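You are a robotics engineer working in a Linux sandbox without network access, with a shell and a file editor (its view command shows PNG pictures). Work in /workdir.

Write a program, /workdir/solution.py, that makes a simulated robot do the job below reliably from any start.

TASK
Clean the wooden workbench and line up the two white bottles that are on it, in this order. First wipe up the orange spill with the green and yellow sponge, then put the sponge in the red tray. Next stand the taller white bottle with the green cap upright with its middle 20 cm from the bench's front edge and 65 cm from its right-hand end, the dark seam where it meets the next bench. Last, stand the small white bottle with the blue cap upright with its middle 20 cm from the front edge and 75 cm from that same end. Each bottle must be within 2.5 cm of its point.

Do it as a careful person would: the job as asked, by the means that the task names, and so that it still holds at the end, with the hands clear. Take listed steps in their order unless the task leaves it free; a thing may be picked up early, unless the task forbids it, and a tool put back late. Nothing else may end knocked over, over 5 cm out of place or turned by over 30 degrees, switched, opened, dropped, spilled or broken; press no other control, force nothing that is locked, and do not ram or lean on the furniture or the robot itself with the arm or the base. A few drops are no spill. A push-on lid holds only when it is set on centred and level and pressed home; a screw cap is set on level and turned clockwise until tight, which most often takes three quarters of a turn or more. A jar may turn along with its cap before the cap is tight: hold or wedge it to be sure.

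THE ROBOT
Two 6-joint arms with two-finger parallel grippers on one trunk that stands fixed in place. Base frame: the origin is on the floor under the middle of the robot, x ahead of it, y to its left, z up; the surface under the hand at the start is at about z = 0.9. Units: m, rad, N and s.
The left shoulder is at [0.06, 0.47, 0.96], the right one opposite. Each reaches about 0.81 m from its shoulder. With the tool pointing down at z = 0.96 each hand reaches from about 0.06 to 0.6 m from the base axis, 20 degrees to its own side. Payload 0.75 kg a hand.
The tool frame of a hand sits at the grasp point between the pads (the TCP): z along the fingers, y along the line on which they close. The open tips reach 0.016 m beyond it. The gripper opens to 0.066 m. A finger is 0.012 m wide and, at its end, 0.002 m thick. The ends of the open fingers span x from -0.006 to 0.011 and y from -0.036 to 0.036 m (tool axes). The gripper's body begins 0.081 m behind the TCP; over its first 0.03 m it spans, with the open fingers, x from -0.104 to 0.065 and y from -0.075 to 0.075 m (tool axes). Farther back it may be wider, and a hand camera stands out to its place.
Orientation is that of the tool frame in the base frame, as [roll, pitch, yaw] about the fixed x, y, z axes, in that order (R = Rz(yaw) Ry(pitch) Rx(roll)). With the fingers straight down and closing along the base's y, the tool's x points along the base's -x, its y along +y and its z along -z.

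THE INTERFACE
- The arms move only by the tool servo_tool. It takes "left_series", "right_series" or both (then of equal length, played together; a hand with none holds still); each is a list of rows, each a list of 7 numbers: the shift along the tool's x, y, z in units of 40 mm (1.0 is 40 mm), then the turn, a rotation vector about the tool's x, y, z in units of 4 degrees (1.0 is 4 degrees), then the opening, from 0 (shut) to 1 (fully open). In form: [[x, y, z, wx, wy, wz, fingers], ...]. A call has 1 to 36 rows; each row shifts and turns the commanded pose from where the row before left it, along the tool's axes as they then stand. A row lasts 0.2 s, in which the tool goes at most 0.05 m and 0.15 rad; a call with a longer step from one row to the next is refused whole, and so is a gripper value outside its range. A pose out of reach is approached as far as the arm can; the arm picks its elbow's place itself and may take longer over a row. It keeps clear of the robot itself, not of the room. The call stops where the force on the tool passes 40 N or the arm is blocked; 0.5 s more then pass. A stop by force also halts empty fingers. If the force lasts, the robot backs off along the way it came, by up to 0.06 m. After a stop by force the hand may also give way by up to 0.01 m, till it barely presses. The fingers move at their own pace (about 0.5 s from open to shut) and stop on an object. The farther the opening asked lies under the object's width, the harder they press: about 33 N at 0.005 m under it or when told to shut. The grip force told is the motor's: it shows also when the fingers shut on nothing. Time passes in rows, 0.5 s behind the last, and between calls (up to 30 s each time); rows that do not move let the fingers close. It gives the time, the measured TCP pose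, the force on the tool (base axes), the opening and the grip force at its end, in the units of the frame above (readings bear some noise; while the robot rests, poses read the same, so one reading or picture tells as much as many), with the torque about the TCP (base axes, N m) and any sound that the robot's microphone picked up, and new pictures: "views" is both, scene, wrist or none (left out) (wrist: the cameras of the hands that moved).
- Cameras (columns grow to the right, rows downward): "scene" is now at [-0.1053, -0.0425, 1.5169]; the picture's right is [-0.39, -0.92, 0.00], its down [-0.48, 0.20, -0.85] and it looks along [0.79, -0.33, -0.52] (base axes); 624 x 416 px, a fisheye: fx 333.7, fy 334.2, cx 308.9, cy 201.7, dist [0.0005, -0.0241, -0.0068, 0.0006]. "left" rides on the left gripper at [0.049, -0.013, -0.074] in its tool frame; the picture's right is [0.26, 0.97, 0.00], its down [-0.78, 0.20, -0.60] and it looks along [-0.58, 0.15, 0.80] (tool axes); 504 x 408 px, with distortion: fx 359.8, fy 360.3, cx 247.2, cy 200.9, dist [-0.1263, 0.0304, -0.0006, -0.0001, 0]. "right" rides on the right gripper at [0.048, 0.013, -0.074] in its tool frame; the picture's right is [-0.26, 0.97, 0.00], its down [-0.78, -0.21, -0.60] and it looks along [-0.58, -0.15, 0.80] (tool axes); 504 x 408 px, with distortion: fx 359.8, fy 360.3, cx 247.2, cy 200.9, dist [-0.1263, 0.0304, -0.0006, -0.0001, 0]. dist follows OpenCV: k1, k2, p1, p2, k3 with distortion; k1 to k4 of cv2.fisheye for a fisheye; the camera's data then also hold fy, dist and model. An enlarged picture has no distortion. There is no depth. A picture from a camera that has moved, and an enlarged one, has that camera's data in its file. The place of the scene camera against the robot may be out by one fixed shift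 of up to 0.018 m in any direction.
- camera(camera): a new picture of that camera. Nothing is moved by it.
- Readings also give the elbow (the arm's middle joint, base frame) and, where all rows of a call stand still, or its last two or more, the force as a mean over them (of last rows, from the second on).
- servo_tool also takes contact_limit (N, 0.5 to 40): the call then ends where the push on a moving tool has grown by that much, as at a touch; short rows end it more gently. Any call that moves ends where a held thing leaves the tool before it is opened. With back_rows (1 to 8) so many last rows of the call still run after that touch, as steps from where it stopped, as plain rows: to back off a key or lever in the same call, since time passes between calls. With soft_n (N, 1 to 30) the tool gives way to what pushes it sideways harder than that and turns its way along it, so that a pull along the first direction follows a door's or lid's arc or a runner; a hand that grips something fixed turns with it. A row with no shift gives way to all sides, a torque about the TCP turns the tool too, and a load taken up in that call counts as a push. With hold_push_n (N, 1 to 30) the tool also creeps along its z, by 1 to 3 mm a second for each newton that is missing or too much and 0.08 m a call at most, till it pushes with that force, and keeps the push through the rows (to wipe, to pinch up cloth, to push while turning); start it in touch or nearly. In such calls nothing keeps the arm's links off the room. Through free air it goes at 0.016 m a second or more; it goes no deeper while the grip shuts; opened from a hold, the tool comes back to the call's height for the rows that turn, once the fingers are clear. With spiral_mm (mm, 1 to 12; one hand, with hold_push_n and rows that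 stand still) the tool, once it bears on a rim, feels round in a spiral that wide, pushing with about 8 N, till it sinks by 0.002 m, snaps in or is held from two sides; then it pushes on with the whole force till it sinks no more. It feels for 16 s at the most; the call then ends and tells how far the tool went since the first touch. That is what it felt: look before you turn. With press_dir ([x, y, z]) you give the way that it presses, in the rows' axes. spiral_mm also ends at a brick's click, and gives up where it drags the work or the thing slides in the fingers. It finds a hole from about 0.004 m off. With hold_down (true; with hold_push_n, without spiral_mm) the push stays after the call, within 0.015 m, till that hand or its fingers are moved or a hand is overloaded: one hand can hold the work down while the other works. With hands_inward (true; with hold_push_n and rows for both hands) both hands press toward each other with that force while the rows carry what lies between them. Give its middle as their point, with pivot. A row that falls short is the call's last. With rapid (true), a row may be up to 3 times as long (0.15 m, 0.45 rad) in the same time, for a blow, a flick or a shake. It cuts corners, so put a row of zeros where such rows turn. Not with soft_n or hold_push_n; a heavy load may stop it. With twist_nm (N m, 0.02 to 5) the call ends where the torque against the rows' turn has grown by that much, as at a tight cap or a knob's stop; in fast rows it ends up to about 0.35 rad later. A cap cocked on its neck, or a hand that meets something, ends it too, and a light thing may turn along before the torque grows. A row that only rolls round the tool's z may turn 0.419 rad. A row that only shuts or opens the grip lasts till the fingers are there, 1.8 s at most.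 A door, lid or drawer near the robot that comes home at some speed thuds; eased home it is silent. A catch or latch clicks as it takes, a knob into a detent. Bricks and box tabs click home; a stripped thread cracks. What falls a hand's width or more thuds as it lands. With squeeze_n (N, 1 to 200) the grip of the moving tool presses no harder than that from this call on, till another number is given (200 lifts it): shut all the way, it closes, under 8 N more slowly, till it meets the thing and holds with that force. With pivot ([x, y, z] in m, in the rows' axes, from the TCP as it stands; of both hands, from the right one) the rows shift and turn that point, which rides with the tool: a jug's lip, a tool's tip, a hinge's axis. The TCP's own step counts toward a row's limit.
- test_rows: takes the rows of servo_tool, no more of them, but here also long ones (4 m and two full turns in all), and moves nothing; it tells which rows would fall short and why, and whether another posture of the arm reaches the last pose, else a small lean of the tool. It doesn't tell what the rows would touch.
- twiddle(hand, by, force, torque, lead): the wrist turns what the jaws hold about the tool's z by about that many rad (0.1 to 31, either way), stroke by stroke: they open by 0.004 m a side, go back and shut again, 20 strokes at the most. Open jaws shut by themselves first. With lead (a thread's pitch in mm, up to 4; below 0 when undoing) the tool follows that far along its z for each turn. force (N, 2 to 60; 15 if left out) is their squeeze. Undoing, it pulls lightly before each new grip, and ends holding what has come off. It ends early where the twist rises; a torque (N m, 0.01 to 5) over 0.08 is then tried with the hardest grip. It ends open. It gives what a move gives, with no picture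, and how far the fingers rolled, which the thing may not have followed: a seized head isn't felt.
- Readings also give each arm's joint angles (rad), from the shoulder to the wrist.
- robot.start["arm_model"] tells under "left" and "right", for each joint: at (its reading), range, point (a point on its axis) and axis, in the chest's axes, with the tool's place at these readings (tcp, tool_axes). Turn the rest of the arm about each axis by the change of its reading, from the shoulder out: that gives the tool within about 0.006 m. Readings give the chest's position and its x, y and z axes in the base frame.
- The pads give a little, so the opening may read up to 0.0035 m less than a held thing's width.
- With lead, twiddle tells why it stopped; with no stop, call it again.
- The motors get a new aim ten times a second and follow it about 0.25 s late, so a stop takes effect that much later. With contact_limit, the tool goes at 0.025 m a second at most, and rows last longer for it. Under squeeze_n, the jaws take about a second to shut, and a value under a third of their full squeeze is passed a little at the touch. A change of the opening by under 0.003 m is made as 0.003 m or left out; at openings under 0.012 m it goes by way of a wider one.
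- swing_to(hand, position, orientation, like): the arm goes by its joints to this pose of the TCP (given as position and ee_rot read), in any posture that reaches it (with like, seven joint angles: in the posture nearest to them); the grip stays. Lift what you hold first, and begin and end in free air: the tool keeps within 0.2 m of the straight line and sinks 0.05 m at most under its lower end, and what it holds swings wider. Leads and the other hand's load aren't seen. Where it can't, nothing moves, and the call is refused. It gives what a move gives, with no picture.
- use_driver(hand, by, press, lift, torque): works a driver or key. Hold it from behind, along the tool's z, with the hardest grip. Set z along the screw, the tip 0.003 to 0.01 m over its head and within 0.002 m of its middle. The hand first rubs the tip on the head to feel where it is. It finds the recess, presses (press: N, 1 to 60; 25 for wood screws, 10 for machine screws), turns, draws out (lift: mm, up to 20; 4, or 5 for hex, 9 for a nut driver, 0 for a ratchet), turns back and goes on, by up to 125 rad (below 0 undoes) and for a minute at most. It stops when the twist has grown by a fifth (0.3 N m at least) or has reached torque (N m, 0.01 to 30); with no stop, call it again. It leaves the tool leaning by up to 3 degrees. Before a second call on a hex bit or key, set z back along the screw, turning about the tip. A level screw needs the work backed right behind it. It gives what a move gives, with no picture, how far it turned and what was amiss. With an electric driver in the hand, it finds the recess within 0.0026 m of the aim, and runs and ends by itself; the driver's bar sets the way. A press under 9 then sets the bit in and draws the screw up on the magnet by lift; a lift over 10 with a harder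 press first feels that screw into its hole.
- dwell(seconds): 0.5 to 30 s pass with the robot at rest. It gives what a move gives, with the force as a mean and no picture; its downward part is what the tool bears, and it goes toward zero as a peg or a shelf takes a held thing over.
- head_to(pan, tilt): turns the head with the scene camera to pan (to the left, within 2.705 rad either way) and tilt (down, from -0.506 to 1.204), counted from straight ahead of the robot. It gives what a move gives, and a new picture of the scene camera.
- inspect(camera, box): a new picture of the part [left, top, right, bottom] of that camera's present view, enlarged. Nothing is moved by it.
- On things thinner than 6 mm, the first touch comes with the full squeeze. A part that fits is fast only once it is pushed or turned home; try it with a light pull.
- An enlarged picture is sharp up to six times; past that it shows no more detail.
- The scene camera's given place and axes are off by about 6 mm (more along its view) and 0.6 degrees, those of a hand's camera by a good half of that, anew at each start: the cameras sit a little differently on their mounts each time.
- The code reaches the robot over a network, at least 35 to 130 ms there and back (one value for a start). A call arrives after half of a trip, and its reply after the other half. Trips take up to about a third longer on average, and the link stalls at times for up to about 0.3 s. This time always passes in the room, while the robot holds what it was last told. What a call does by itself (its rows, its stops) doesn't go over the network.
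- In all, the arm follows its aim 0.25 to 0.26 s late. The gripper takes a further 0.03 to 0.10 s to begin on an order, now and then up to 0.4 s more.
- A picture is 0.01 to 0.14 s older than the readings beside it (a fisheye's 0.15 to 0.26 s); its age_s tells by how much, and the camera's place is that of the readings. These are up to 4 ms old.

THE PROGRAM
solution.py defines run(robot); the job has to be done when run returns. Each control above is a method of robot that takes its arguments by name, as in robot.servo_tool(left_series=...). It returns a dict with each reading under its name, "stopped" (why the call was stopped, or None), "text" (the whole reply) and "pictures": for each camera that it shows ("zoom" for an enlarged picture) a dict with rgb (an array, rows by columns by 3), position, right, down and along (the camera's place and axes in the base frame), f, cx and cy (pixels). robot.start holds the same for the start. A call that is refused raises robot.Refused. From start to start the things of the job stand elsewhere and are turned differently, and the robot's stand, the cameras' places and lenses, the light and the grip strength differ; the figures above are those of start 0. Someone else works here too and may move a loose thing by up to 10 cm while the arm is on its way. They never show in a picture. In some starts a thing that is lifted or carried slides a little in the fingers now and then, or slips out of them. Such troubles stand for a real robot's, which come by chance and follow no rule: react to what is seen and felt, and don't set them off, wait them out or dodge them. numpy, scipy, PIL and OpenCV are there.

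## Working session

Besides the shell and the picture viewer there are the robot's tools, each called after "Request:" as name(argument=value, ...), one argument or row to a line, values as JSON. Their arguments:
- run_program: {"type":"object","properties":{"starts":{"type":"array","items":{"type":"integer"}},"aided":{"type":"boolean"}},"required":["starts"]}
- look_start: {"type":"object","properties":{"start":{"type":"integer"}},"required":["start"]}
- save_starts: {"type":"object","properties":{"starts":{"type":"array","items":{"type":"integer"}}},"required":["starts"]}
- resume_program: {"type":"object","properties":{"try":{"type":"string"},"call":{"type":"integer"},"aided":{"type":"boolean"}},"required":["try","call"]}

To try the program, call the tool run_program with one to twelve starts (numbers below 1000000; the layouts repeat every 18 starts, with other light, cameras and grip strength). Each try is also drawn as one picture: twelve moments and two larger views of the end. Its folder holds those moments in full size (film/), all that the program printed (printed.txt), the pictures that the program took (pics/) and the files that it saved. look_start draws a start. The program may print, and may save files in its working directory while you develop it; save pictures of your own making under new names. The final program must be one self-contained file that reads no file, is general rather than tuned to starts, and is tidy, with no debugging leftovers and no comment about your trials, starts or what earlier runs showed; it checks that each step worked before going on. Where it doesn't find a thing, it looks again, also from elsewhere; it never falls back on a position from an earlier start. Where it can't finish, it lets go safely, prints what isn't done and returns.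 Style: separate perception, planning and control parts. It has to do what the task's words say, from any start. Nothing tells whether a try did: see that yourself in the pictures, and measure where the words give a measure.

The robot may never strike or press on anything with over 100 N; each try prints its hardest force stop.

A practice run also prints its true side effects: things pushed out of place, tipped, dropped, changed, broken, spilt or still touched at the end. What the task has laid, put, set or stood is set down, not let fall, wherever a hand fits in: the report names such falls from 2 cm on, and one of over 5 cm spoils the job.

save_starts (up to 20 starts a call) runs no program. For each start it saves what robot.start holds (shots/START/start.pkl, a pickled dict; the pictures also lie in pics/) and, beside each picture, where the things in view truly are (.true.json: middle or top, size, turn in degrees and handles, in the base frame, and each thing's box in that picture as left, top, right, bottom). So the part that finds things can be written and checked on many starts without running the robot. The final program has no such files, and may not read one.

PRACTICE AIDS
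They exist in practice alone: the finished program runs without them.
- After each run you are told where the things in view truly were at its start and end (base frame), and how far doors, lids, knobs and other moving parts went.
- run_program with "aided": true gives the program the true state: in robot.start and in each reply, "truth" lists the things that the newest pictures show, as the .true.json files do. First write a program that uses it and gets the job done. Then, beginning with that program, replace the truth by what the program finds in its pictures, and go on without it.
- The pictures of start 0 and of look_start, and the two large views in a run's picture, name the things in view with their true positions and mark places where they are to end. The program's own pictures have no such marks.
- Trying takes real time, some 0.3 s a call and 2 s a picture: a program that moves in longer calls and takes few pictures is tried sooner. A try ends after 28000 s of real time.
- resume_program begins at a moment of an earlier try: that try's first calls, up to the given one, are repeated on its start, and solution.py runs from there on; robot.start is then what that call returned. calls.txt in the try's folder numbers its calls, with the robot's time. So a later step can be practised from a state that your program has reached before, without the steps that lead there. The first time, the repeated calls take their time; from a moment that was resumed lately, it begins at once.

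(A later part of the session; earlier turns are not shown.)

```bash
cd /workdir && cat src/e_job.py
```

```text
# ======================================================================================
# The job: keeping track of the things, handling them, and the steps in their order
# ======================================================================================

FROM_FRONT = 0.20
FROM_SEAM = {TALL_BOTTLE: 0.65, SMALL_BOTTLE: 0.75}
NEAR_ENOUGH = 0.013
SPONGE_SQUEEZE, WIPING_FORCE = 0.43, 3
ROCKING_HEIGHTS = (0.012, 0.012, -0.004, 0.012, -0.004, 0.012)
MOST_ROUNDS = 24

HEAD_AIMS = ((-0.1, 1.14), (-0.25, 1.2), (0.05, 1.2), (-0.1, 1.0))
WORK_AREA = [(0.2, 0, BENCH_Z), (0.66, 0, BENCH_Z), (0.4, -0.46, BENCH_Z), (0.4, 0.4, BENCH_Z)]
SEAM_AREA = list(product((0.2, 0.55), (-0.9, -0.55), (BENCH_Z,)))
THINGS = (SMALL_BOTTLE, TALL_BOTTLE, TRAY, SPONGE)
NO_POINTS = np.zeros((0, 3))


def surroundings(point, reach=0.12):
    return point * (1, 1, 0) + list(product((-reach, reach), (-reach, reach), (BENCH_Z, BENCH_Z + 0.1)))


def lies_like(seen, lying):
    """Whether the sponge has been seen, and no higher than it would lie."""
    return seen and seen.apply(SPONGE.skin)[:, 2].max() < lying.apply(SPONGE.skin)[:, 2].max() + 0.013


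class Lookout:
    """Keeps track of where everything is."""

    def __init__(self, head, arms):
        self.head, self.arms = head, arms
        self.scene = None
        self.seen_by_head = ()

    def _find_bench(self):
        for pan, tilt in HEAD_AIMS:
            if self.head.aim(pan, tilt):
                front = find_bench_front(self.head.wide)
                corner = front and find_bench_corner(self.head.zoom(SEAM_AREA), front)
                if corner:
                    return corner
        raise Setback("the bench's front edge and seam were not found")

    def _hidden(self, view, thing, places):
        """Where the arms or other things may cover a thing."""
        balls = np.vstack([arm.shape.balls([arm.pose])[0] for arm in self.arms])
        return arm_mask(view, balls) | cover_of(view, thing, places)

    def _locate(self, view, places):
        """Adds the missing things that the head's view shows, each measured in a close look."""
        for thing in THINGS * 2:
            pose = None if thing in places else find_thing(view, thing, self._hidden(view, thing, places))
            if pose:
                close = self.head.zoom(surroundings(pose.position))
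                places[thing] = refit(close, thing, pose, self._hidden(close, thing, places))[0]

    def _close_views(self):
        for y in (0, 0.33, -0.33):
            yield self.head.zoom(surroundings(np.array([0.42, y, BENCH_Z]), 0.21))

    def _hand_views(self):
        """Views from the sides, each with the mask of the fingers in it. The hands must be parked."""
        for arm in self.arms:
            for vantage in arm.shape.vantages:
                arm.follow([vantage])
                view = arm.view()
                fingers = finger_mask(view, arm.pose, arm.gap)
                arm.follow([arm.shape.park])
                yield view, fingers

    def survey(self):
        """Finds everything anew, with the hands parked."""
        corner = self.scene.corner if self.scene else self._find_bench()
        overview, places = self.head.zoom(WORK_AREA), {}
        for view in chain([overview], self._close_views()):
            self._locate(view, places)
            if len(places) == len(THINGS):
                break
        self.seen_by_head = tuple(places)
        for view, fingers in self._hand_views() if len(places) < len(THINGS) else ():
            found = {thing: find_thing(view, thing, fingers) for thing in THINGS if thing not in places}
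            places.update({thing: pose for thing, pose in found.items() if pose})
            if len(places) == len(THINGS):
                break
        else:
            missing = [thing.name for thing in THINGS if thing not in places]
            if missing:
                raise Setback("not found: " + ", ".join(missing))
        self.scene = Scene(corner, places, *find_clutter(overview, corner, places))

    def notice_moves(self):
        """Follows up the things that have been moved since they were last seen; returns whether there are any."""
        view, before = self.head.zoom(WORK_AREA), self.scene.places
        held = {arm.load.thing: arm.pose @ arm.load.hold for arm in self.arms if arm.load}
        watched = [thing for thing in self.seen_by_head
                   if thing not in held and (thing is TRAY or not self.scene.in_tray(before[thing].position))]
        bare = {thing: bare_share(view, thing, before[thing]) for thing in watched}
        places = {thing: pose for thing, pose in {**before, **held}.items() if bare.get(thing, 0) < 0.08}
        self._locate(view, places)
        moved = {}
        for thing in watched:
            if thing not in places and bare[thing] > 0.3:
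                raise Setback(f"the {thing.name} is no longer where it was")
            if thing in places and displacement(thing, before[thing], places[thing]) > 0.012:
                moved[thing] = places[thing]
        self.scene = replace(self.scene, places={**before, **moved})
        return bool(moved)

    def sight_bottle_held_by(self, arm):
        """The pose in which the head sees a held bottle, or None."""
        bottle, expected = arm.load.thing, arm.pose @ arm.load.hold
        view = self.head.zoom(surroundings(expected.position))
        return sight_held_bottle(view, bottle, expected, self._hidden(view, bottle, self.scene.places))

    def find_spill(self):
        """Points all over the spill, with the hands parked."""
        overview = self.head.zoom(WORK_AREA)
        for view in chain([overview], self._close_views(), (view for view, _ in self._hand_views())):
            patches = find_orange(view, self.scene.corner, 5e-4)
            if patches:
                return patches[0]
        raise Setback("the spill was not found")

    def find_residue(self, spill):
        """The points of the bench, on and round the spill, that are orange now."""
        patches = find_orange(self.head.zoom(surroundings(spill.mean(axis=0))), self.scene.corner, 2e-5)
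        near = cKDTree(spill)
        return np.vstack([NO_POINTS] + [patch for patch in patches if near.query(patch)[0].min() < 0.015])


class Handler:
    """Takes, carries and sets down things."""

    def __init__(self, robot):
        self.arms = {side: Arm(robot, side) for side in ("left", "right")}
        self.lookout = Lookout(Head(robot), list(self.arms.values()))
        self.failed_picks = []
        self.margin = MARGIN

    def planner(self, thing=None, scene=None):
        shapes = [arm.shape for arm in self.arms.values()]
        return Planner(scene or self.lookout.scene, shapes, thing, self.failed_picks, self.margin)

    def park(self, arm):
        """Draws the empty hand back and up, and takes it out of the head's view of the bench."""
        if arm.pose.position[2] < BENCH_Z + 0.17:
            arm.follow([backed(arm.pose, STANDOFF)], 0.015)
            arm.follow([arm.pose.shifted((BENCH_Z + 0.22 - arm.pose.position[2]) * UP)])
        arm.correction = IDENTITY
        if arm.pose.distance_to(arm.shape.park) > 0.03:
            way = self.lookout.scene and self.planner().route(arm.shape, arm.pose, arm.shape.park)
            arm.follow(way or [arm.shape.park])

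    def clear_hands(self, shunned):
        """Sets down what is still held, away from the shunned points, and parks the hands."""
        for arm in self.arms.values():
            if arm.load:
                self.get_rid_of_load(arm, shunned)
            if arm.astride:
                self.leave_sponge(arm)
            arm.let_go()
            self.park(arm)

    def get_rid_of_load(self, arm, shunned):
        load = arm.load
        planner = self.planner(load.thing)
        plans = (planner.carry(arm.shape, arm.pose, load, rests) for rests in planner.ways_to_rest(shunned))
        try:
            hand, way = next(filter(None, plans))
            arm.move(way, 0.02)
        except (StopIteration, Setback):
            lowest = (arm.pose @ load.hold).apply(load.thing.skin)[:, 2].min()
            hand = arm.pose.shifted((BENCH_Z - lowest) * UP)
        if arm.load:
            self.set_down(arm, hand)

    def reach_for(self, pick):
        """Brings the open fingers round a thing; returns the arm that does it."""
        arm, thing = self.arms[pick.shape.side], pick.load.thing
        pose = self.lookout.scene.places[thing]
        self.failed_picks.append(pick)
        way = self.planner().route(pick.shape, arm.pose, backed(pick.hand, STANDOFF))
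        if way is None:
            raise Setback(f"there is no free way to the {thing.name}")
        arm.move(way)
        if self.lookout.notice_moves():
            raise Setback("something has been moved")
        arm.align_with(thing, pose, most_shift=0.035)
        arm.move([backed(pick.hand, 0.05)], 0.015, tolerance=0.004)
        arm.align_with(thing, pose, most_shift=0.012)
        if thing is SPONGE and not SPONGE.is_on_edge(pose):
            self.straddle(arm, pick)
        else:
            arm.follow([pick.hand], 0.01)
        return arm

    def straddle(self, arm, pick):
        lying = self.lookout.scene.places[SPONGE]
        above, beside, *nudges = self.planner(SPONGE).straddle(pick)
        arm.move([above], 0.01, tolerance=0.003)
        arm.move([beside], 0.005, tolerance=0.003)
        arm.astride = lying
        for nudge in nudges:
            arm.follow([nudge], 0.004)
        arm.astride = arm.centred(lying)
        arm.move([arm.pose.shifted((pick.hand.position[2] - arm.pose.position[2]) * UP)], 0.005, tolerance=0.005)
        # After many refusals the picture is doubted, and the grip itself has to tell.
        if len(self.failed_picks) < 5 and not lies_between_fingers(arm.view(), arm.astride, arm.pose, arm.gap):
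            raise Setback("the sponge does not lie flat between the fingers")

    def take(self, pick):
        """Grips and lifts a thing; returns the arm that holds it."""
        arm, thing = self.reach_for(pick), pick.load.thing
        pose = self.lookout.scene.places[thing]
        arm.grip(thing, pose, SPONGE_SQUEEZE * SPONGE.extent(pose)[1] if thing is SPONGE else 0)
        arm.rise(LIFT)
        self.failed_picks.remove(pick)
        return arm

    def bring(self, arm, rests):
        """Carries the load to above one of the rests that the scene offers; returns the hand's pose to set it down."""
        for _ in range(3):
            plan = self.planner(arm.load.thing).carry(arm.shape, arm.pose, arm.load, rests(self.lookout.scene))
            if plan is None:
                break
            hand, way = plan
            arm.move(way, 0.02)
            if not self.lookout.notice_moves():
                return hand
        raise Setback(f"there is no free way for the {arm.load.thing.name}")

    def set_down(self, arm, hand):
        rest = hand @ arm.load.hold
        if arm.load.thing is SPONGE:
            # The fingertips reach nearly as low as the sponge, so they are kept off the support.
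            arm.astride = rest
            arm.lower(hand.shifted(0.007 * UP), overrun=0)
            self.leave_sponge(arm)
            return
        seen = self.lookout.sight_bottle_held_by(arm)
        if seen and not seen.is_near(arm.pose @ arm.load.hold, 0.01, 0.07):
            arm.load = replace(arm.load, hold=arm.pose.inverse() @ seen)
            hand = arm.load.hand_at(rest)
            arm.move([hand.shifted(0.01 * UP)], 0.01, tolerance=0.005)
        arm.lower(hand, overrun=0.025)
        arm.let_go()

    def leave_sponge(self, arm):
        """Opens and raises the hand. The sponge is so broad that it may hang on at a fingertip, so the hand
        rocks just above it till its camera sees the sponge stay behind.
        """
        arm.let_go()
        planner, hand, lying = self.planner(SPONGE), arm.pose, arm.astride
        for height in ROCKING_HEIGHTS:
            upright = over_sponge(hand, lying, height)
            arm.follow([upright], 0.02)
            arm.move(planner.rocking(arm.shape, upright) + [over_sponge(hand, lying, 0.026)], 0.012, tolerance=0.005)
            if lies_like(arm.sight(SPONGE, lying), lying):
                break
        arm.astride = None

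    def plan(self, thing, choose, shunned):
        """What choose(planner) finds, if need be after making room, or else with less room than is liked."""
        for margin in (MARGIN, TIGHT_MARGIN):
            self.margin = margin
            choice = choose(self.planner(thing))
            if not choice and self.make_room(thing, lambda scene: choose(self.planner(thing, scene)), shunned):
                choice = choose(self.planner(thing))
            if choice:
                return choice
        raise Setback(f"no hand can bring the {thing.name} to its place")

    def make_room(self, thing, helps, shunned):
        """Puts a bottle that is in the way, or the thing itself, where that helps; returns whether it did."""
        in_the_way = [bottle for bottle in BOTTLES if bottle is not thing and helps(self.lookout.scene.without(bottle))]
        for mover in in_the_way + [thing]:
            aside = self.planner(mover).put_aside(shunned, helps)
            if aside:
                pick, rests = aside
                arm = self.take(pick)
                self.set_down(arm, self.bring(arm, lambda scene: rests))
                self.park(arm)
                self.lookout.survey()
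                return True
        return False

    def relocate(self, thing, rests, shunned):
        arm = self.take(self.plan(thing, lambda planner: planner.transfer(rests(planner.scene)), shunned))
        self.set_down(arm, self.bring(arm, rests))

    def lay_sponge_flat(self, shunned):
        pick, push = self.plan(SPONGE, Planner.toppling, shunned)
        self.reach_for(pick).move([pick.hand.shifted(push)], 0.008)

    def rub_over(self, arm, points):
        planner = self.planner(SPONGE)
        plan = planner.strokes(arm.shape, arm.load, points)
        way = plan and planner.route(arm.shape, arm.pose, plan[1][0].shifted(LIFT * UP), arm.load)
        if not way:
            raise Setback("there is no free way to the spill")
        strokes = plan[1]
        arm.move(way, 0.02)
        if self.lookout.notice_moves():
            raise Setback("something has been moved")
        arm.follow(strokes[:1], 0.008)
        with suppress(Stuck):  # What unfinished strokes leave is seen and wiped in the next pass.
            arm.rub(strokes[1:], WIPING_FORCE)
        arm.rise(LIFT)


class Job:
    """Looks, does the first step that is not done, and looks again, till all are done."""

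    def __init__(self, robot):
        self.setbacks = (Setback, robot.Refused)
        self.handler = Handler(robot)
        self.lookout = self.handler.lookout
        self.spill = self.residue = None
        self.has_rubbed = False
        self.stood = ()

    def goal_of(self, bottle):
        return self.lookout.scene.corner.apply((FROM_FRONT, FROM_SEAM[bottle], 0))

    @property
    def kept_free(self):
        """The points where nothing is to be put aside."""
        if self.spill is None:
            return NO_POINTS
        return np.vstack([self.spill] + [self.goal_of(bottle) for bottle in BOTTLES])

    def look(self):
        self.handler.clear_hands(self.kept_free)
        self.lookout.survey()
        if self.spill is None:
            self.spill = self.residue = self.lookout.find_spill()
        elif self.has_rubbed and not self.stood:
            self.residue = self.lookout.find_residue(self.spill)

    def wipe(self):
        """Wipes till no orange is left, looking each time with the sponge over the tray, and leaves it there."""
        handler = self.handler
        pick = handler.plan(SPONGE, lambda planner: planner.wiping_pick(self.residue), self.kept_free)
        arm = handler.take(pick)
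        for _ in range(3):
            handler.rub_over(arm, self.residue)
            self.has_rubbed = True
            hand = handler.bring(arm, Scene.rests_in_tray)
            self.residue = self.lookout.find_residue(self.spill)
            if not len(self.residue):
                handler.set_down(arm, hand)
                return
        raise Setback("some of the spill is left")

    def stow_sponge(self):
        self.handler.relocate(SPONGE, Scene.rests_in_tray, self.kept_free)

    def stand(self, bottle):
        self.stood = BOTTLES[:BOTTLES.index(bottle) + 1]
        self.handler.relocate(bottle, lambda scene: standing_on(self.goal_of(bottle)), self.kept_free)

    def is_wiped(self):
        return self.has_rubbed and not len(self.residue)

    def is_stowed(self):
        if not self.has_rubbed:
            return False
        pose = self.lookout.scene.places[SPONGE]
        return not SPONGE.is_on_edge(pose) and self.lookout.scene.in_tray(pose.apply(SPONGE.skin), slack=0.01)

    def is_stood(self, bottle):
        """Whether the bottle has been stood in its turn and is on its point."""
        if bottle not in self.stood:
            return False
        pose = self.lookout.scene.places[bottle]
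        return stands(pose) and np.linalg.norm(pose.position - self.goal_of(bottle)) < NEAR_ENOUGH

    def open_steps(self):
        """The steps that are not done, in their order, as (words, action)."""
        steps = [("wiping up the spill", self.wipe, self.is_wiped()),
                 ("putting the sponge in the red tray", self.stow_sponge, self.is_stowed())]
        steps += [(f"standing the {bottle.name} on its point", partial(self.stand, bottle), self.is_stood(bottle))
                  for bottle in BOTTLES]
        return [(words, action) for words, action, done in steps if not done]

    def do(self):
        for rounds_left in reversed(range(MOST_ROUNDS)):
            try:
                self.look()
                steps = self.open_steps()
                if not steps:
                    print("The job is done.")
                    return
                # The last rounds only clear the hands and look.
                if rounds_left < 2:
                    continue
                if SPONGE.is_on_edge(self.lookout.scene.places[SPONGE]):
                    self.handler.lay_sponge_flat(self.kept_free)
                else:
                    _, action = steps[0]
                    action()
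            except self.setbacks as setback:
                print(f"Setback: {setback}.")
        print("Not done: " + "; ".join(words for words, _ in self.open_steps()) + ".")


def run(robot):
    Job(robot).do()
```

```bash
cd /workdir && cat src/c_planning.py
```

```text
# ======================================================================================
# Planning: what the arms reach, what they keep clear of, and which way they go
# ======================================================================================

STANDOFF, LIFT = 0.08, 0.02
MARGIN, TIGHT_MARGIN = 0.005, -0.006  # The balls that stand for a hand are a little larger than it is.
SPONGE_GRIP_DEPTH, TOPPLING_PUSH = 0.006, 0.055
FREE_DEPTH = 0.38  # Machines stand on the bench beyond this distance from its front edge.
HEADINGS = np.radians(np.arange(-180, 180, 12))
# How far the leading fingertip is outside the sponge's side and under its top, and how the hand leans.
STRADDLE = ((0.015, -0.012, 0.4), (0.015, 0.006, 0.4), (0.008, 0.007, 0.4), (0.001, 0.007, 0.4),
            (-0.003, 0.008, 0.32), (-0.006, 0.008, 0.22), (-0.009, 0.009, 0.11), (-0.012, 0.011, 0.0))
WIPING_PATTERN = np.array([(-1, -1), (-1, 1), (0, 1), (0, -1), (1, -1), (1, 1),
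                           (-1, 1), (-1, 0), (1, 0), (1, -1), (-1, -1), (0, 0)])


def tool_pose(position, heading, tilt):
    """A hand whose fingers point down and are then swung toward the heading by the tilt."""
    axes = turn(heading * UP) @ turn((0, -tilt, 0)) @ np.diag([-1.0, 1.0, -1.0])
    return Pose(np.asarray(position, float), axes)


def backed(hand, distance):
    return hand.shifted(-distance * hand.axes[:, 2])


def stands(pose):
    return pose.lean < 0.5


def stacked(poses):
    return np.array([pose.position for pose in poses]), np.array([pose.axes for pose in poses])


def dot(a, b):
    return (a * b).sum(axis=-1)


@dataclass(frozen=True, eq=False)
class Scene:
    """The bench's front right corner, the poses of the job's things, and points on other things.

    The hands keep clear of the clutter; nothing is put down on the litter, which includes small flat things.
    """
    corner: Pose
    places: dict
    clutter: np.ndarray
    litter: np.ndarray

    def having(self, thing, pose):
        return replace(self, places={**self.places, thing: pose})

    def without(self, thing):
        return replace(self, places={other: pose for other, pose in self.places.items() if other is not thing})

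    def in_tray(self, points, slack=0.0):
        return (abs(self.places[TRAY].inverse().apply(points)[..., :2]) < TRAY.inside / 2 + slack).all()

    def rests_in_tray(self):
        tray = self.places[TRAY]
        headings = heading_of(tray.axes[:, 0]) + np.radians([q + a for q in range(0, 360, 90) for a in (-12, 0, 12)])
        return [rest for x, y in ((0, 0), (0.012, 0), (-0.012, 0), (0, 0.012), (0, -0.012))
                for rest in lying_on(SPONGE, self.places[SPONGE], tray.apply((x, y, TRAY.floor)), headings)]


@dataclass(frozen=True, eq=False)
class Load:
    """A held thing with its pose in the tool frame."""
    thing: object
    hold: Pose

    def hand_at(self, pose):
        return pose @ self.hold.inverse()

    def stays_up(self, hands):
        """Whether it keeps off the bench while the hand goes through these poses."""
        lowest = [(hand @ self.hold).apply(self.thing.skin)[:, 2].min() for hand in hands]
        return min(lowest) > min(lowest[0], lowest[-1], BENCH_Z + 0.012) - 0.003


class ArmShape:
    """An arm's reach and the room that it takes."""

    def __init__(self, start, side):
        model = start["arm_model"][side]
        joints = np.array([model["point"][joint] for joint in (1, 3, 5)] + [model["tcp"]])
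        self.side = side
        self.shoulder = joints[0] + start["chest position"]
        self.upper, self.fore, self.hand = np.linalg.norm(np.diff(joints, axis=0), axis=1)
        sign = 1 if side == "left" else -1
        self.park = tool_pose((0.27, sign * 0.485 - 0.035, 1.15), 0, 0)
        self.vantages = [tool_pose((0.4, sign * y, 1.15), -sign * np.pi / 2, 0) for y in (0.4, 0.15)]
        fingers = [(0.004, s * (FULL_GAP / 2 + y), z, r) for s in (-1, 1) for y, z, r in (
            (-0.003, 0.011, 0.006), (-0.001, 0, 0.009), (0.002, -0.015, 0.012), (0.005, -0.035, 0.016),
            (0.012, -0.06, 0.02))]
        rail = [(0, y, -0.1, 0.026) for y in (-0.054, -0.018, 0.018, 0.054)]
        mounts = [(0.049, -sign * 0.013, -0.08, 0.02), (-0.045, 0, -0.1, 0.03), (-0.085, 0, -0.09, 0.032)]
        self.hand_balls = np.array(fingers + rail + mounts + [(0, 0, z, 0.04) for z in (-0.13, -0.165, -0.2)])

    def _elbows_and_wrists(self, positions, axes):
        wrists = positions - self.hand * axes[:, :, 2]
        spans = np.linalg.norm(wrists - self.shoulder, axis=1, keepdims=True)
        outward = (wrists - self.shoulder) / spans
        along = np.minimum((self.upper**2 - self.fore**2 + spans**2) / (2 * spans), self.upper)
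        upward = unit(UP - outward * outward[:, 2:])
        return self.shoulder + along * outward + np.sqrt((self.upper**2 - along**2).clip(0)) * upward, wrists

    def joint_angles(self, poses):
        """For each pose the angles of the three joints that place the wrist: swing, shoulder and elbow."""
        elbows, wrists = self._elbows_and_wrists(*stacked(poses))
        outward = unit((wrists - self.shoulder) * (1, 1, 0))
        upper, fore = (np.arctan2(link[:, 2], dot(link, outward)) for link in (elbows - self.shoulder, wrists - elbows))
        return np.transpose([heading_of(outward.T), upper, fore - upper])

    def slack(self, pose):
        """How far at least friction keeps these joints behind their orders; it grows with the arm's leverage."""
        _, (wrist,) = self._elbows_and_wrists(*stacked([pose]))
        return np.array([0.0025, 0.0045 + 0.028 * np.linalg.norm((wrist - self.shoulder)[:2]), 0.007])

    def turned(self, pose, angles):
        """The hand's pose after these joints have turned on by the angles."""
        (elbow,), (wrist,) = self._elbows_and_wrists(*stacked([pose]))
        (swing, shoulder, bend), hinge = angles, unit(np.cross(wrist - self.shoulder, UP))
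        return (Pose.motion(swing * UP, 0, self.shoulder) @ Pose.motion(shoulder * hinge, 0, self.shoulder)
                @ Pose.motion(bend * hinge, 0, elbow) @ pose)

    def ease(self, poses):
        """How freely the arm reaches each pose: 1 is with ease, below 0 is not at all."""
        positions, axes = stacked(poses)
        elbows, wrists = self._elbows_and_wrists(positions, axes)
        forearm, fingers, closing = unit(wrists - elbows), axes[:, :, 2], axes[:, :, 1]
        elbow_axis, wrist_axis = unit(np.cross(UP, wrists - self.shoulder)), unit(np.cross(forearm, fingers))
        span = np.linalg.norm(wrists - self.shoulder, axis=1)
        bend, swivel, roll = (np.arccos(dot(a, b).clip(-1, 1))
                              for a, b in ((forearm, fingers), (elbow_axis, wrist_axis), (wrist_axis, closing)))
        return np.min([(self.upper + self.fore - 0.01 - span) / 0.03, (span - 0.2) / 0.05, (bend - 0.25) / 0.2,
                       (2.1 - bend) / 0.2, (1.9 - swivel) / 0.6, (2.9 - roll) / 0.3], axis=0).clip(max=1)

    def comfort(self, hand):
        """From 0 down: the further the hand is turned from facing away from the shoulder, the lower."""
        facing = heading_of(hand.axes[:, 1]) - np.pi / 2
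        return -0.35 * abs(wrapped(facing - heading_of(hand.position - self.shoulder)))

    def balls(self, poses):
        """For each pose, balls (x, y, z, radius) that fill the hand and the forearm."""
        positions, axes = stacked(poses)
        elbows, wrists = self._elbows_and_wrists(positions, axes)
        hand = positions[:, None] + self.hand_balls[:, :3] @ axes.transpose(0, 2, 1)
        forearm = wrists[:, None] + np.linspace(0.15, 1, 6)[:, None] * (elbows - wrists)[:, None]
        radii = np.tile(np.append(self.hand_balls[:, 3], [0.035] * 6), (len(poses), 1))
        return np.dstack([np.hstack([hand, forearm]), radii])


def grasps(thing, pose):
    """Hand poses that take the thing as it stands or lies, each with how much it is liked."""
    if thing is SPONGE:
        point = pose.position + (SPONGE.extent(pose)[2] / 2 - SPONGE_GRIP_DEPTH) * UP
        headings = heading_of(pose.axes[:, 0]) + np.array([0, np.pi])
        tilts, liked = (-20, 0, 12, 20, 25, 30, 38), 25
    elif stands(pose):
        point, headings, tilts, liked = pose.apply(thing.grip_height * UP), HEADINGS, (15, 25, 35, 45, 52, 58), 45
    else:
        point = pose.apply(thing.grip_height * UP) + 0.003 * UP
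        headings = heading_of(pose.axes[:, 2]) + np.array([0, np.pi])
        tilts, liked = (-45, -35, 0, 20, 35, 45), 35
    return [(tool_pose(point, heading, np.radians(tilt)), -abs(tilt - liked) / 60)
            for heading in headings for tilt in tilts]


def fingertip(hand, side):
    """The lower corner of one open finger's end."""
    return min(hand.apply([(x, side * FULL_GAP / 2, 0.016) for x in (-0.002, 0.011)]), key=lambda corner: corner[2])


def leant(hand, lean):
    """The hand, leant about its grasp point so that the finger on its +y side dips."""
    return replace(hand, axes=turn(lean * unit(np.cross(UP, hand.axes[:, 1]))) @ hand.axes)


def over_sponge(hand, lying, height):
    """The hand, raised or lowered till its lower fingertip is so high above the sponge's top."""
    top = lying.position[2] + SPONGE.extent(lying)[2] / 2
    return hand.shifted((top + height - min(fingertip(hand, side)[2] for side in (-1, 1))) * UP)


def standing_on(point):
    return [Pose.level(point, heading) for heading in HEADINGS]


def lying_on(thing, pose, point, headings=HEADINGS):
    """Poses of a thing that lies on a point, turned to each heading, with the same side down as now."""
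    if thing is SPONGE:
        return [SPONGE.laid(pose, point, heading) for heading in headings]
    return [Pose(point + thing.radius * UP - thing.height / 2 * direction, axes_along(direction))
            for direction in map(level_direction, headings)]


@dataclass(frozen=True, eq=False)
class Pick:
    shape: ArmShape
    hand: Pose
    load: Load
    score: float

    def is_like(self, other):
        return self.shape is other.shape and self.hand.is_near(other.hand, 0.02, 0.3)


class Planner:
    """Plans how to handle one thing among all the others. Picks that have failed are tried last."""

    def __init__(self, scene, shapes, thing=None, failed=(), margin=MARGIN):
        self.scene, self.shapes, self.thing, self.failed, self.margin = scene, shapes, thing, failed, margin
        self.pose = scene.places.get(thing)
        skins = [pose.apply(other.skin) for other, pose in scene.places.items() if other is not thing]
        self.obstacles = cKDTree(np.vstack(skins + [scene.clutter]))

    def clearance(self, points):
        return self.obstacles.query(points, distance_upper_bound=0.12)[0]

    def merit(self, shape, poses, load=None, ample=0.022):
        """For each hand pose the lesser of its ease and its clearance: 1 is ample, below 0 is impossible."""
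        merit = shape.ease(poses)
        reached = np.flatnonzero(merit > -0.5)
        if len(reached):
            poses = [poses[i] for i in reached]
            balls = shape.balls(poses)
            clearance = (self.clearance(balls[..., :3]) - balls[..., 3]).min(axis=1)
            if load:
                skin = load.hold.apply(load.thing.skin[::3])
                carried = self.clearance(np.array([pose.apply(skin) for pose in poses]))
                clearance = np.minimum(clearance, carried.min(axis=1))
            x, _, z, radius = balls[:, balls[0, :, 3] > 0.015].T
            within = (np.minimum(z - BENCH_Z, self.scene.corner.position[0] + FREE_DEPTH - x) - radius).min(axis=0)
            merit[reached] = np.min([merit[reached], (clearance - self.margin) / ample, within / 0.015], axis=0)
        return merit

    def stop_merit(self, shape, hands, load=None):
        """How well the hand can stand at each pose, come and go along its fingers, and lift its load."""
        merit = self.merit(shape, hands, load)
        for index in np.flatnonzero(merit > 0):
            hand = hands[index]
            passing = [backed(hand, STANDOFF * share) for share in (0.33, 0.67, 1)] + [hand.shifted(LIFT * UP)]
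            merit[index] = min(merit[index], self.merit(shape, passing).min())
        return merit

    def route(self, shape, start, end, load=None):
        """Waypoints that lead safely from start to end, low down with a load; or None."""
        rotation = start.rotation_to(end)
        rotations = [rotation] + [rotation - 2 * np.pi * unit(rotation)] * int(np.linalg.norm(rotation) > 2)
        sideways = unit(np.cross(UP, end.position - start.position))
        climbs = [(0, False), *product((0.025, 0.05, 0.09, 0.14), (False, True))]
        if load and np.linalg.norm(rotation[:2]) > 0.5 and load.thing in BOTTLES:
            climbs = [(0.065, True), (0.1, True), (0.14, True)]  # A bottle that is righted swings its foot down.
        detours = sorted(((6 + 2 * steep if load else 0.5) * rise + 2 * abs(sidestep), rise, steep, sidestep)
                         for rise, steep in climbs for sidestep in (0, 0.05, -0.05, 0.1, -0.1, 0.16, -0.16))
        least_cost, best = np.inf, None
        for (cost, rise, steep, sidestep), rotation in product(detours, rotations):
            if cost > least_cost:
                break
            top = min(start.position[2], end.position[2]) + rise
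            first, last = (pose.shifted(max(top - pose.position[2], 0) * UP) for pose in (start, end))
            middle = Pose((first.position + last.position) / 2 + sidestep * sideways, turn(rotation / 2) @ start.axes)
            waypoints = [first] * steep + [middle, last, end]
            poses = [start] + start.steps_through(waypoints, 0.015, 0.15)
            merit = self.merit(shape, poses, load, ample=0.04)
            cost += 0.5 * ((1 - merit) ** 3).sum()
            if cost < least_cost and merit.min() > min(merit[0], 0) - 0.05 and (not load or load.stays_up(poses)):
                least_cost, best = cost, waypoints
        return best

    @cached_property
    def picks(self):
        """The possible ways to take the thing, best first."""
        hands, likings = zip(*grasps(self.thing, self.pose))
        picks = [Pick(shape, hand, Load(self.thing, hand.inverse() @ self.pose), merit + liking + shape.comfort(hand))
                 for shape in self.shapes
                 for merit, liking, hand in zip(self.stop_merit(shape, hands), likings, hands) if merit > 0]
        picks = [replace(pick, score=pick.score - 0.5 * sum(map(pick.is_like, self.failed))) for pick in picks]
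        return sorted(picks, key=lambda pick: -pick.score)

    def set_downs(self, shape, load, rests):
        """The hand poses that leave the load in one of the rests, with their scores, best first."""
        hands = [load.hand_at(rest) for rest in rests]
        scored = [(merit + shape.comfort(hand), hand)
                  for merit, hand in zip(self.stop_merit(shape, hands, load), hands) if merit > 0]
        return sorted(scored, key=lambda entry: -entry[0])

    def carry(self, shape, start, load, rests):
        """The hand pose that leaves the load in a rest, and the way to just above it; or None."""
        for _, hand in self.set_downs(shape, load, rests)[:4]:
            height = TRAY.height + 0.015 if self.scene.in_tray(hand.apply(load.hold.position)) else LIFT
            way = self.route(shape, start, hand.shifted(height * UP), load)
            if way:
                return hand, way
        return None

    def transfer(self, rests):
        """The best pick from which one arm can bring the thing to one of the rests, or None."""
        options = []
        for pick in self.picks:
            if options and pick.score + 1 < max(score for score, _ in options):
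                break
            set_downs = self.set_downs(pick.shape, pick.load, rests)
            if set_downs:
                options.append((pick.score + set_downs[0][0], pick))
        for _, pick in sorted(options, key=lambda option: -option[0])[:5]:
            if self.carry(pick.shape, pick.hand.shifted(LIFT * UP), pick.load, rests):
                return pick
        return None

    def free_spots(self, shunned):
        """Open places on the bench, away from the shunned points, nearest to the thing first."""
        front = self.scene.corner.position[0]
        spots = bench_grid((front + 0.075, -0.35), (front + 0.26, 0.36), 0.035).reshape(-1, 3)
        taken = cKDTree(np.vstack([shunned, self.scene.litter]))
        room = np.minimum(self.clearance(spots + 0.03 * UP), taken.query(spots)[0])
        cost = np.linalg.norm(spots - self.pose.position, axis=1) + 0.5 * abs(spots[:, 1]) - 4 * room.clip(max=0.12)
        return [spots[i] for i in np.argsort(cost) if room[i] > 0.075]

    def ways_to_rest(self, shunned):
        """Lists of poses in which the thing can rest on the free spots; the poses of a list are alike."""
        spots = self.free_spots(shunned)[:24:2]
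        lying = [[rest] for spot in spots for rest in lying_on(self.thing, self.pose, spot, HEADINGS[::3])]
        if self.thing is SPONGE:
            return lying
        return [standing_on(spot) for spot in spots] + ([] if stands(self.pose) else lying)

    def put_aside(self, shunned, helps):
        """A pick and the rests that bring the thing to a free spot, where it helps the scene; or None."""
        for rests in self.ways_to_rest(shunned) if self.picks else ():
            pick = self.transfer(rests)
            if pick and helps(self.scene.having(self.thing, rests[0])):
                return pick, rests
        return None

    def straddle(self, pick):
        """Hand poses that bring the fingers down round the sponge, which is nearly as broad as they open.

        The hand leans so that one fingertip goes down first, well outside the sponge. That finger keeps
        nudging the sponge while the hand rights itself, which leaves all the spare room to the other one.
        """
        _, breadth, height = SPONGE.extent(self.pose)

        def led_by(side):
            across, poses = side * pick.hand.axes[:, 1], []
            for outside, depth, lean in STRADDLE:
                hand = leant(pick.hand, side * lean)
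                point = self.pose.position + (breadth / 2 + outside) * across + (height / 2 - depth) * UP
                poses.append(hand.shifted(point - fingertip(hand, side)))
            return poses

        return max(led_by(1), led_by(-1), key=lambda poses: self.merit(pick.shape, poses, pick.load).sum())

    def rocking(self, shape, hand):
        """Hand poses that lean it to either side, as far as there is room."""
        leans = [[leant(hand, side * lean) for lean in (0.3, 0.2, 0.1)] for side in (-1, 1)]
        return [poses[np.argmax(np.append(self.merit(shape, poses[:-1]), 1) > 0)] for poses in leans]

    def toppling(self):
        """A pick of the sponge on its edge whose open hand can push it over, green face up if possible; or None."""
        for side, pick in product((-1, 1), self.picks):
            push = side * TOPPLING_PUSH * self.pose.axes[:, 2]
            landing = np.vstack([self.pose.apply(SPONGE.skin) + share * push for share in (0.6, 1.2)])
            hands = [pick.hand.shifted(share * push) for share in (0.5, 1)]
            on_bench = landing[:, 0].min() > self.scene.corner.position[0] + 0.01
            if on_bench and self.clearance(landing).min() > 0.01 and self.stop_merit(pick.shape, hands).min() > 0:
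                return pick, push
        return None

    def strokes(self, shape, load, spill):
        """A score and the hand poses that rub the sponge to and fro over the spill's points; or None."""
        middle, size = (spill.min(axis=0) + spill.max(axis=0)) / 2, SPONGE.extent(self.pose)[:2]
        shares, best = np.linspace(1, 0, 6), None
        for rest in lying_on(SPONGE, self.pose, middle):
            centre, level = load.hand_at(rest), turn(heading_of(rest.axes[:, 0]) * UP)[:, :2]
            if shape.ease([centre])[0] < -0.5:
                continue
            spots = (spill - middle) @ level
            sweep = np.maximum(abs(spots).max(axis=0) + 0.025 - size / 2, 0.022)
            offsets, merits = [], []
            for corner in WIPING_PATTERN * sweep:
                merit = self.merit(shape, [centre.shifted(level @ corner * share) for share in shares], load)
                if merit.max() > 0.2:
                    offsets.append(corner * shares[np.argmax(merit > 0.2)])
                    merits.append(merit[np.argmax(merit > 0.2)])
            if len(offsets) < 4:
                continue
            overhang = (size / 2 - abs(spots[:, None] - np.array(offsets))).min(axis=2).max(axis=1)
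            score = 4 * np.mean((overhang / 0.015).clip(0, 1)) - 4 + np.mean(merits) + shape.comfort(centre)
            if (overhang > 0).mean() > 0.7 and (best is None or score > best[0]):
                best = (score, [centre.shifted(level @ offset) for offset in offsets])
        return best

    def wiping_pick(self, spill):
        """The best pick of the sponge for wiping, if possible one that also takes it to the tray; or None."""
        options, rests = [], self.scene.rests_in_tray()
        for pick in self.picks[:12]:
            strokes = self.strokes(pick.shape, pick.load, spill)
            if strokes:
                onward = [1.5 + score for score, _ in self.set_downs(pick.shape, pick.load, rests)]
                options.append((pick.score + strokes[0] + max(onward, default=0), pick))
        return max(options, key=lambda option: option[0])[1] if options else None
```

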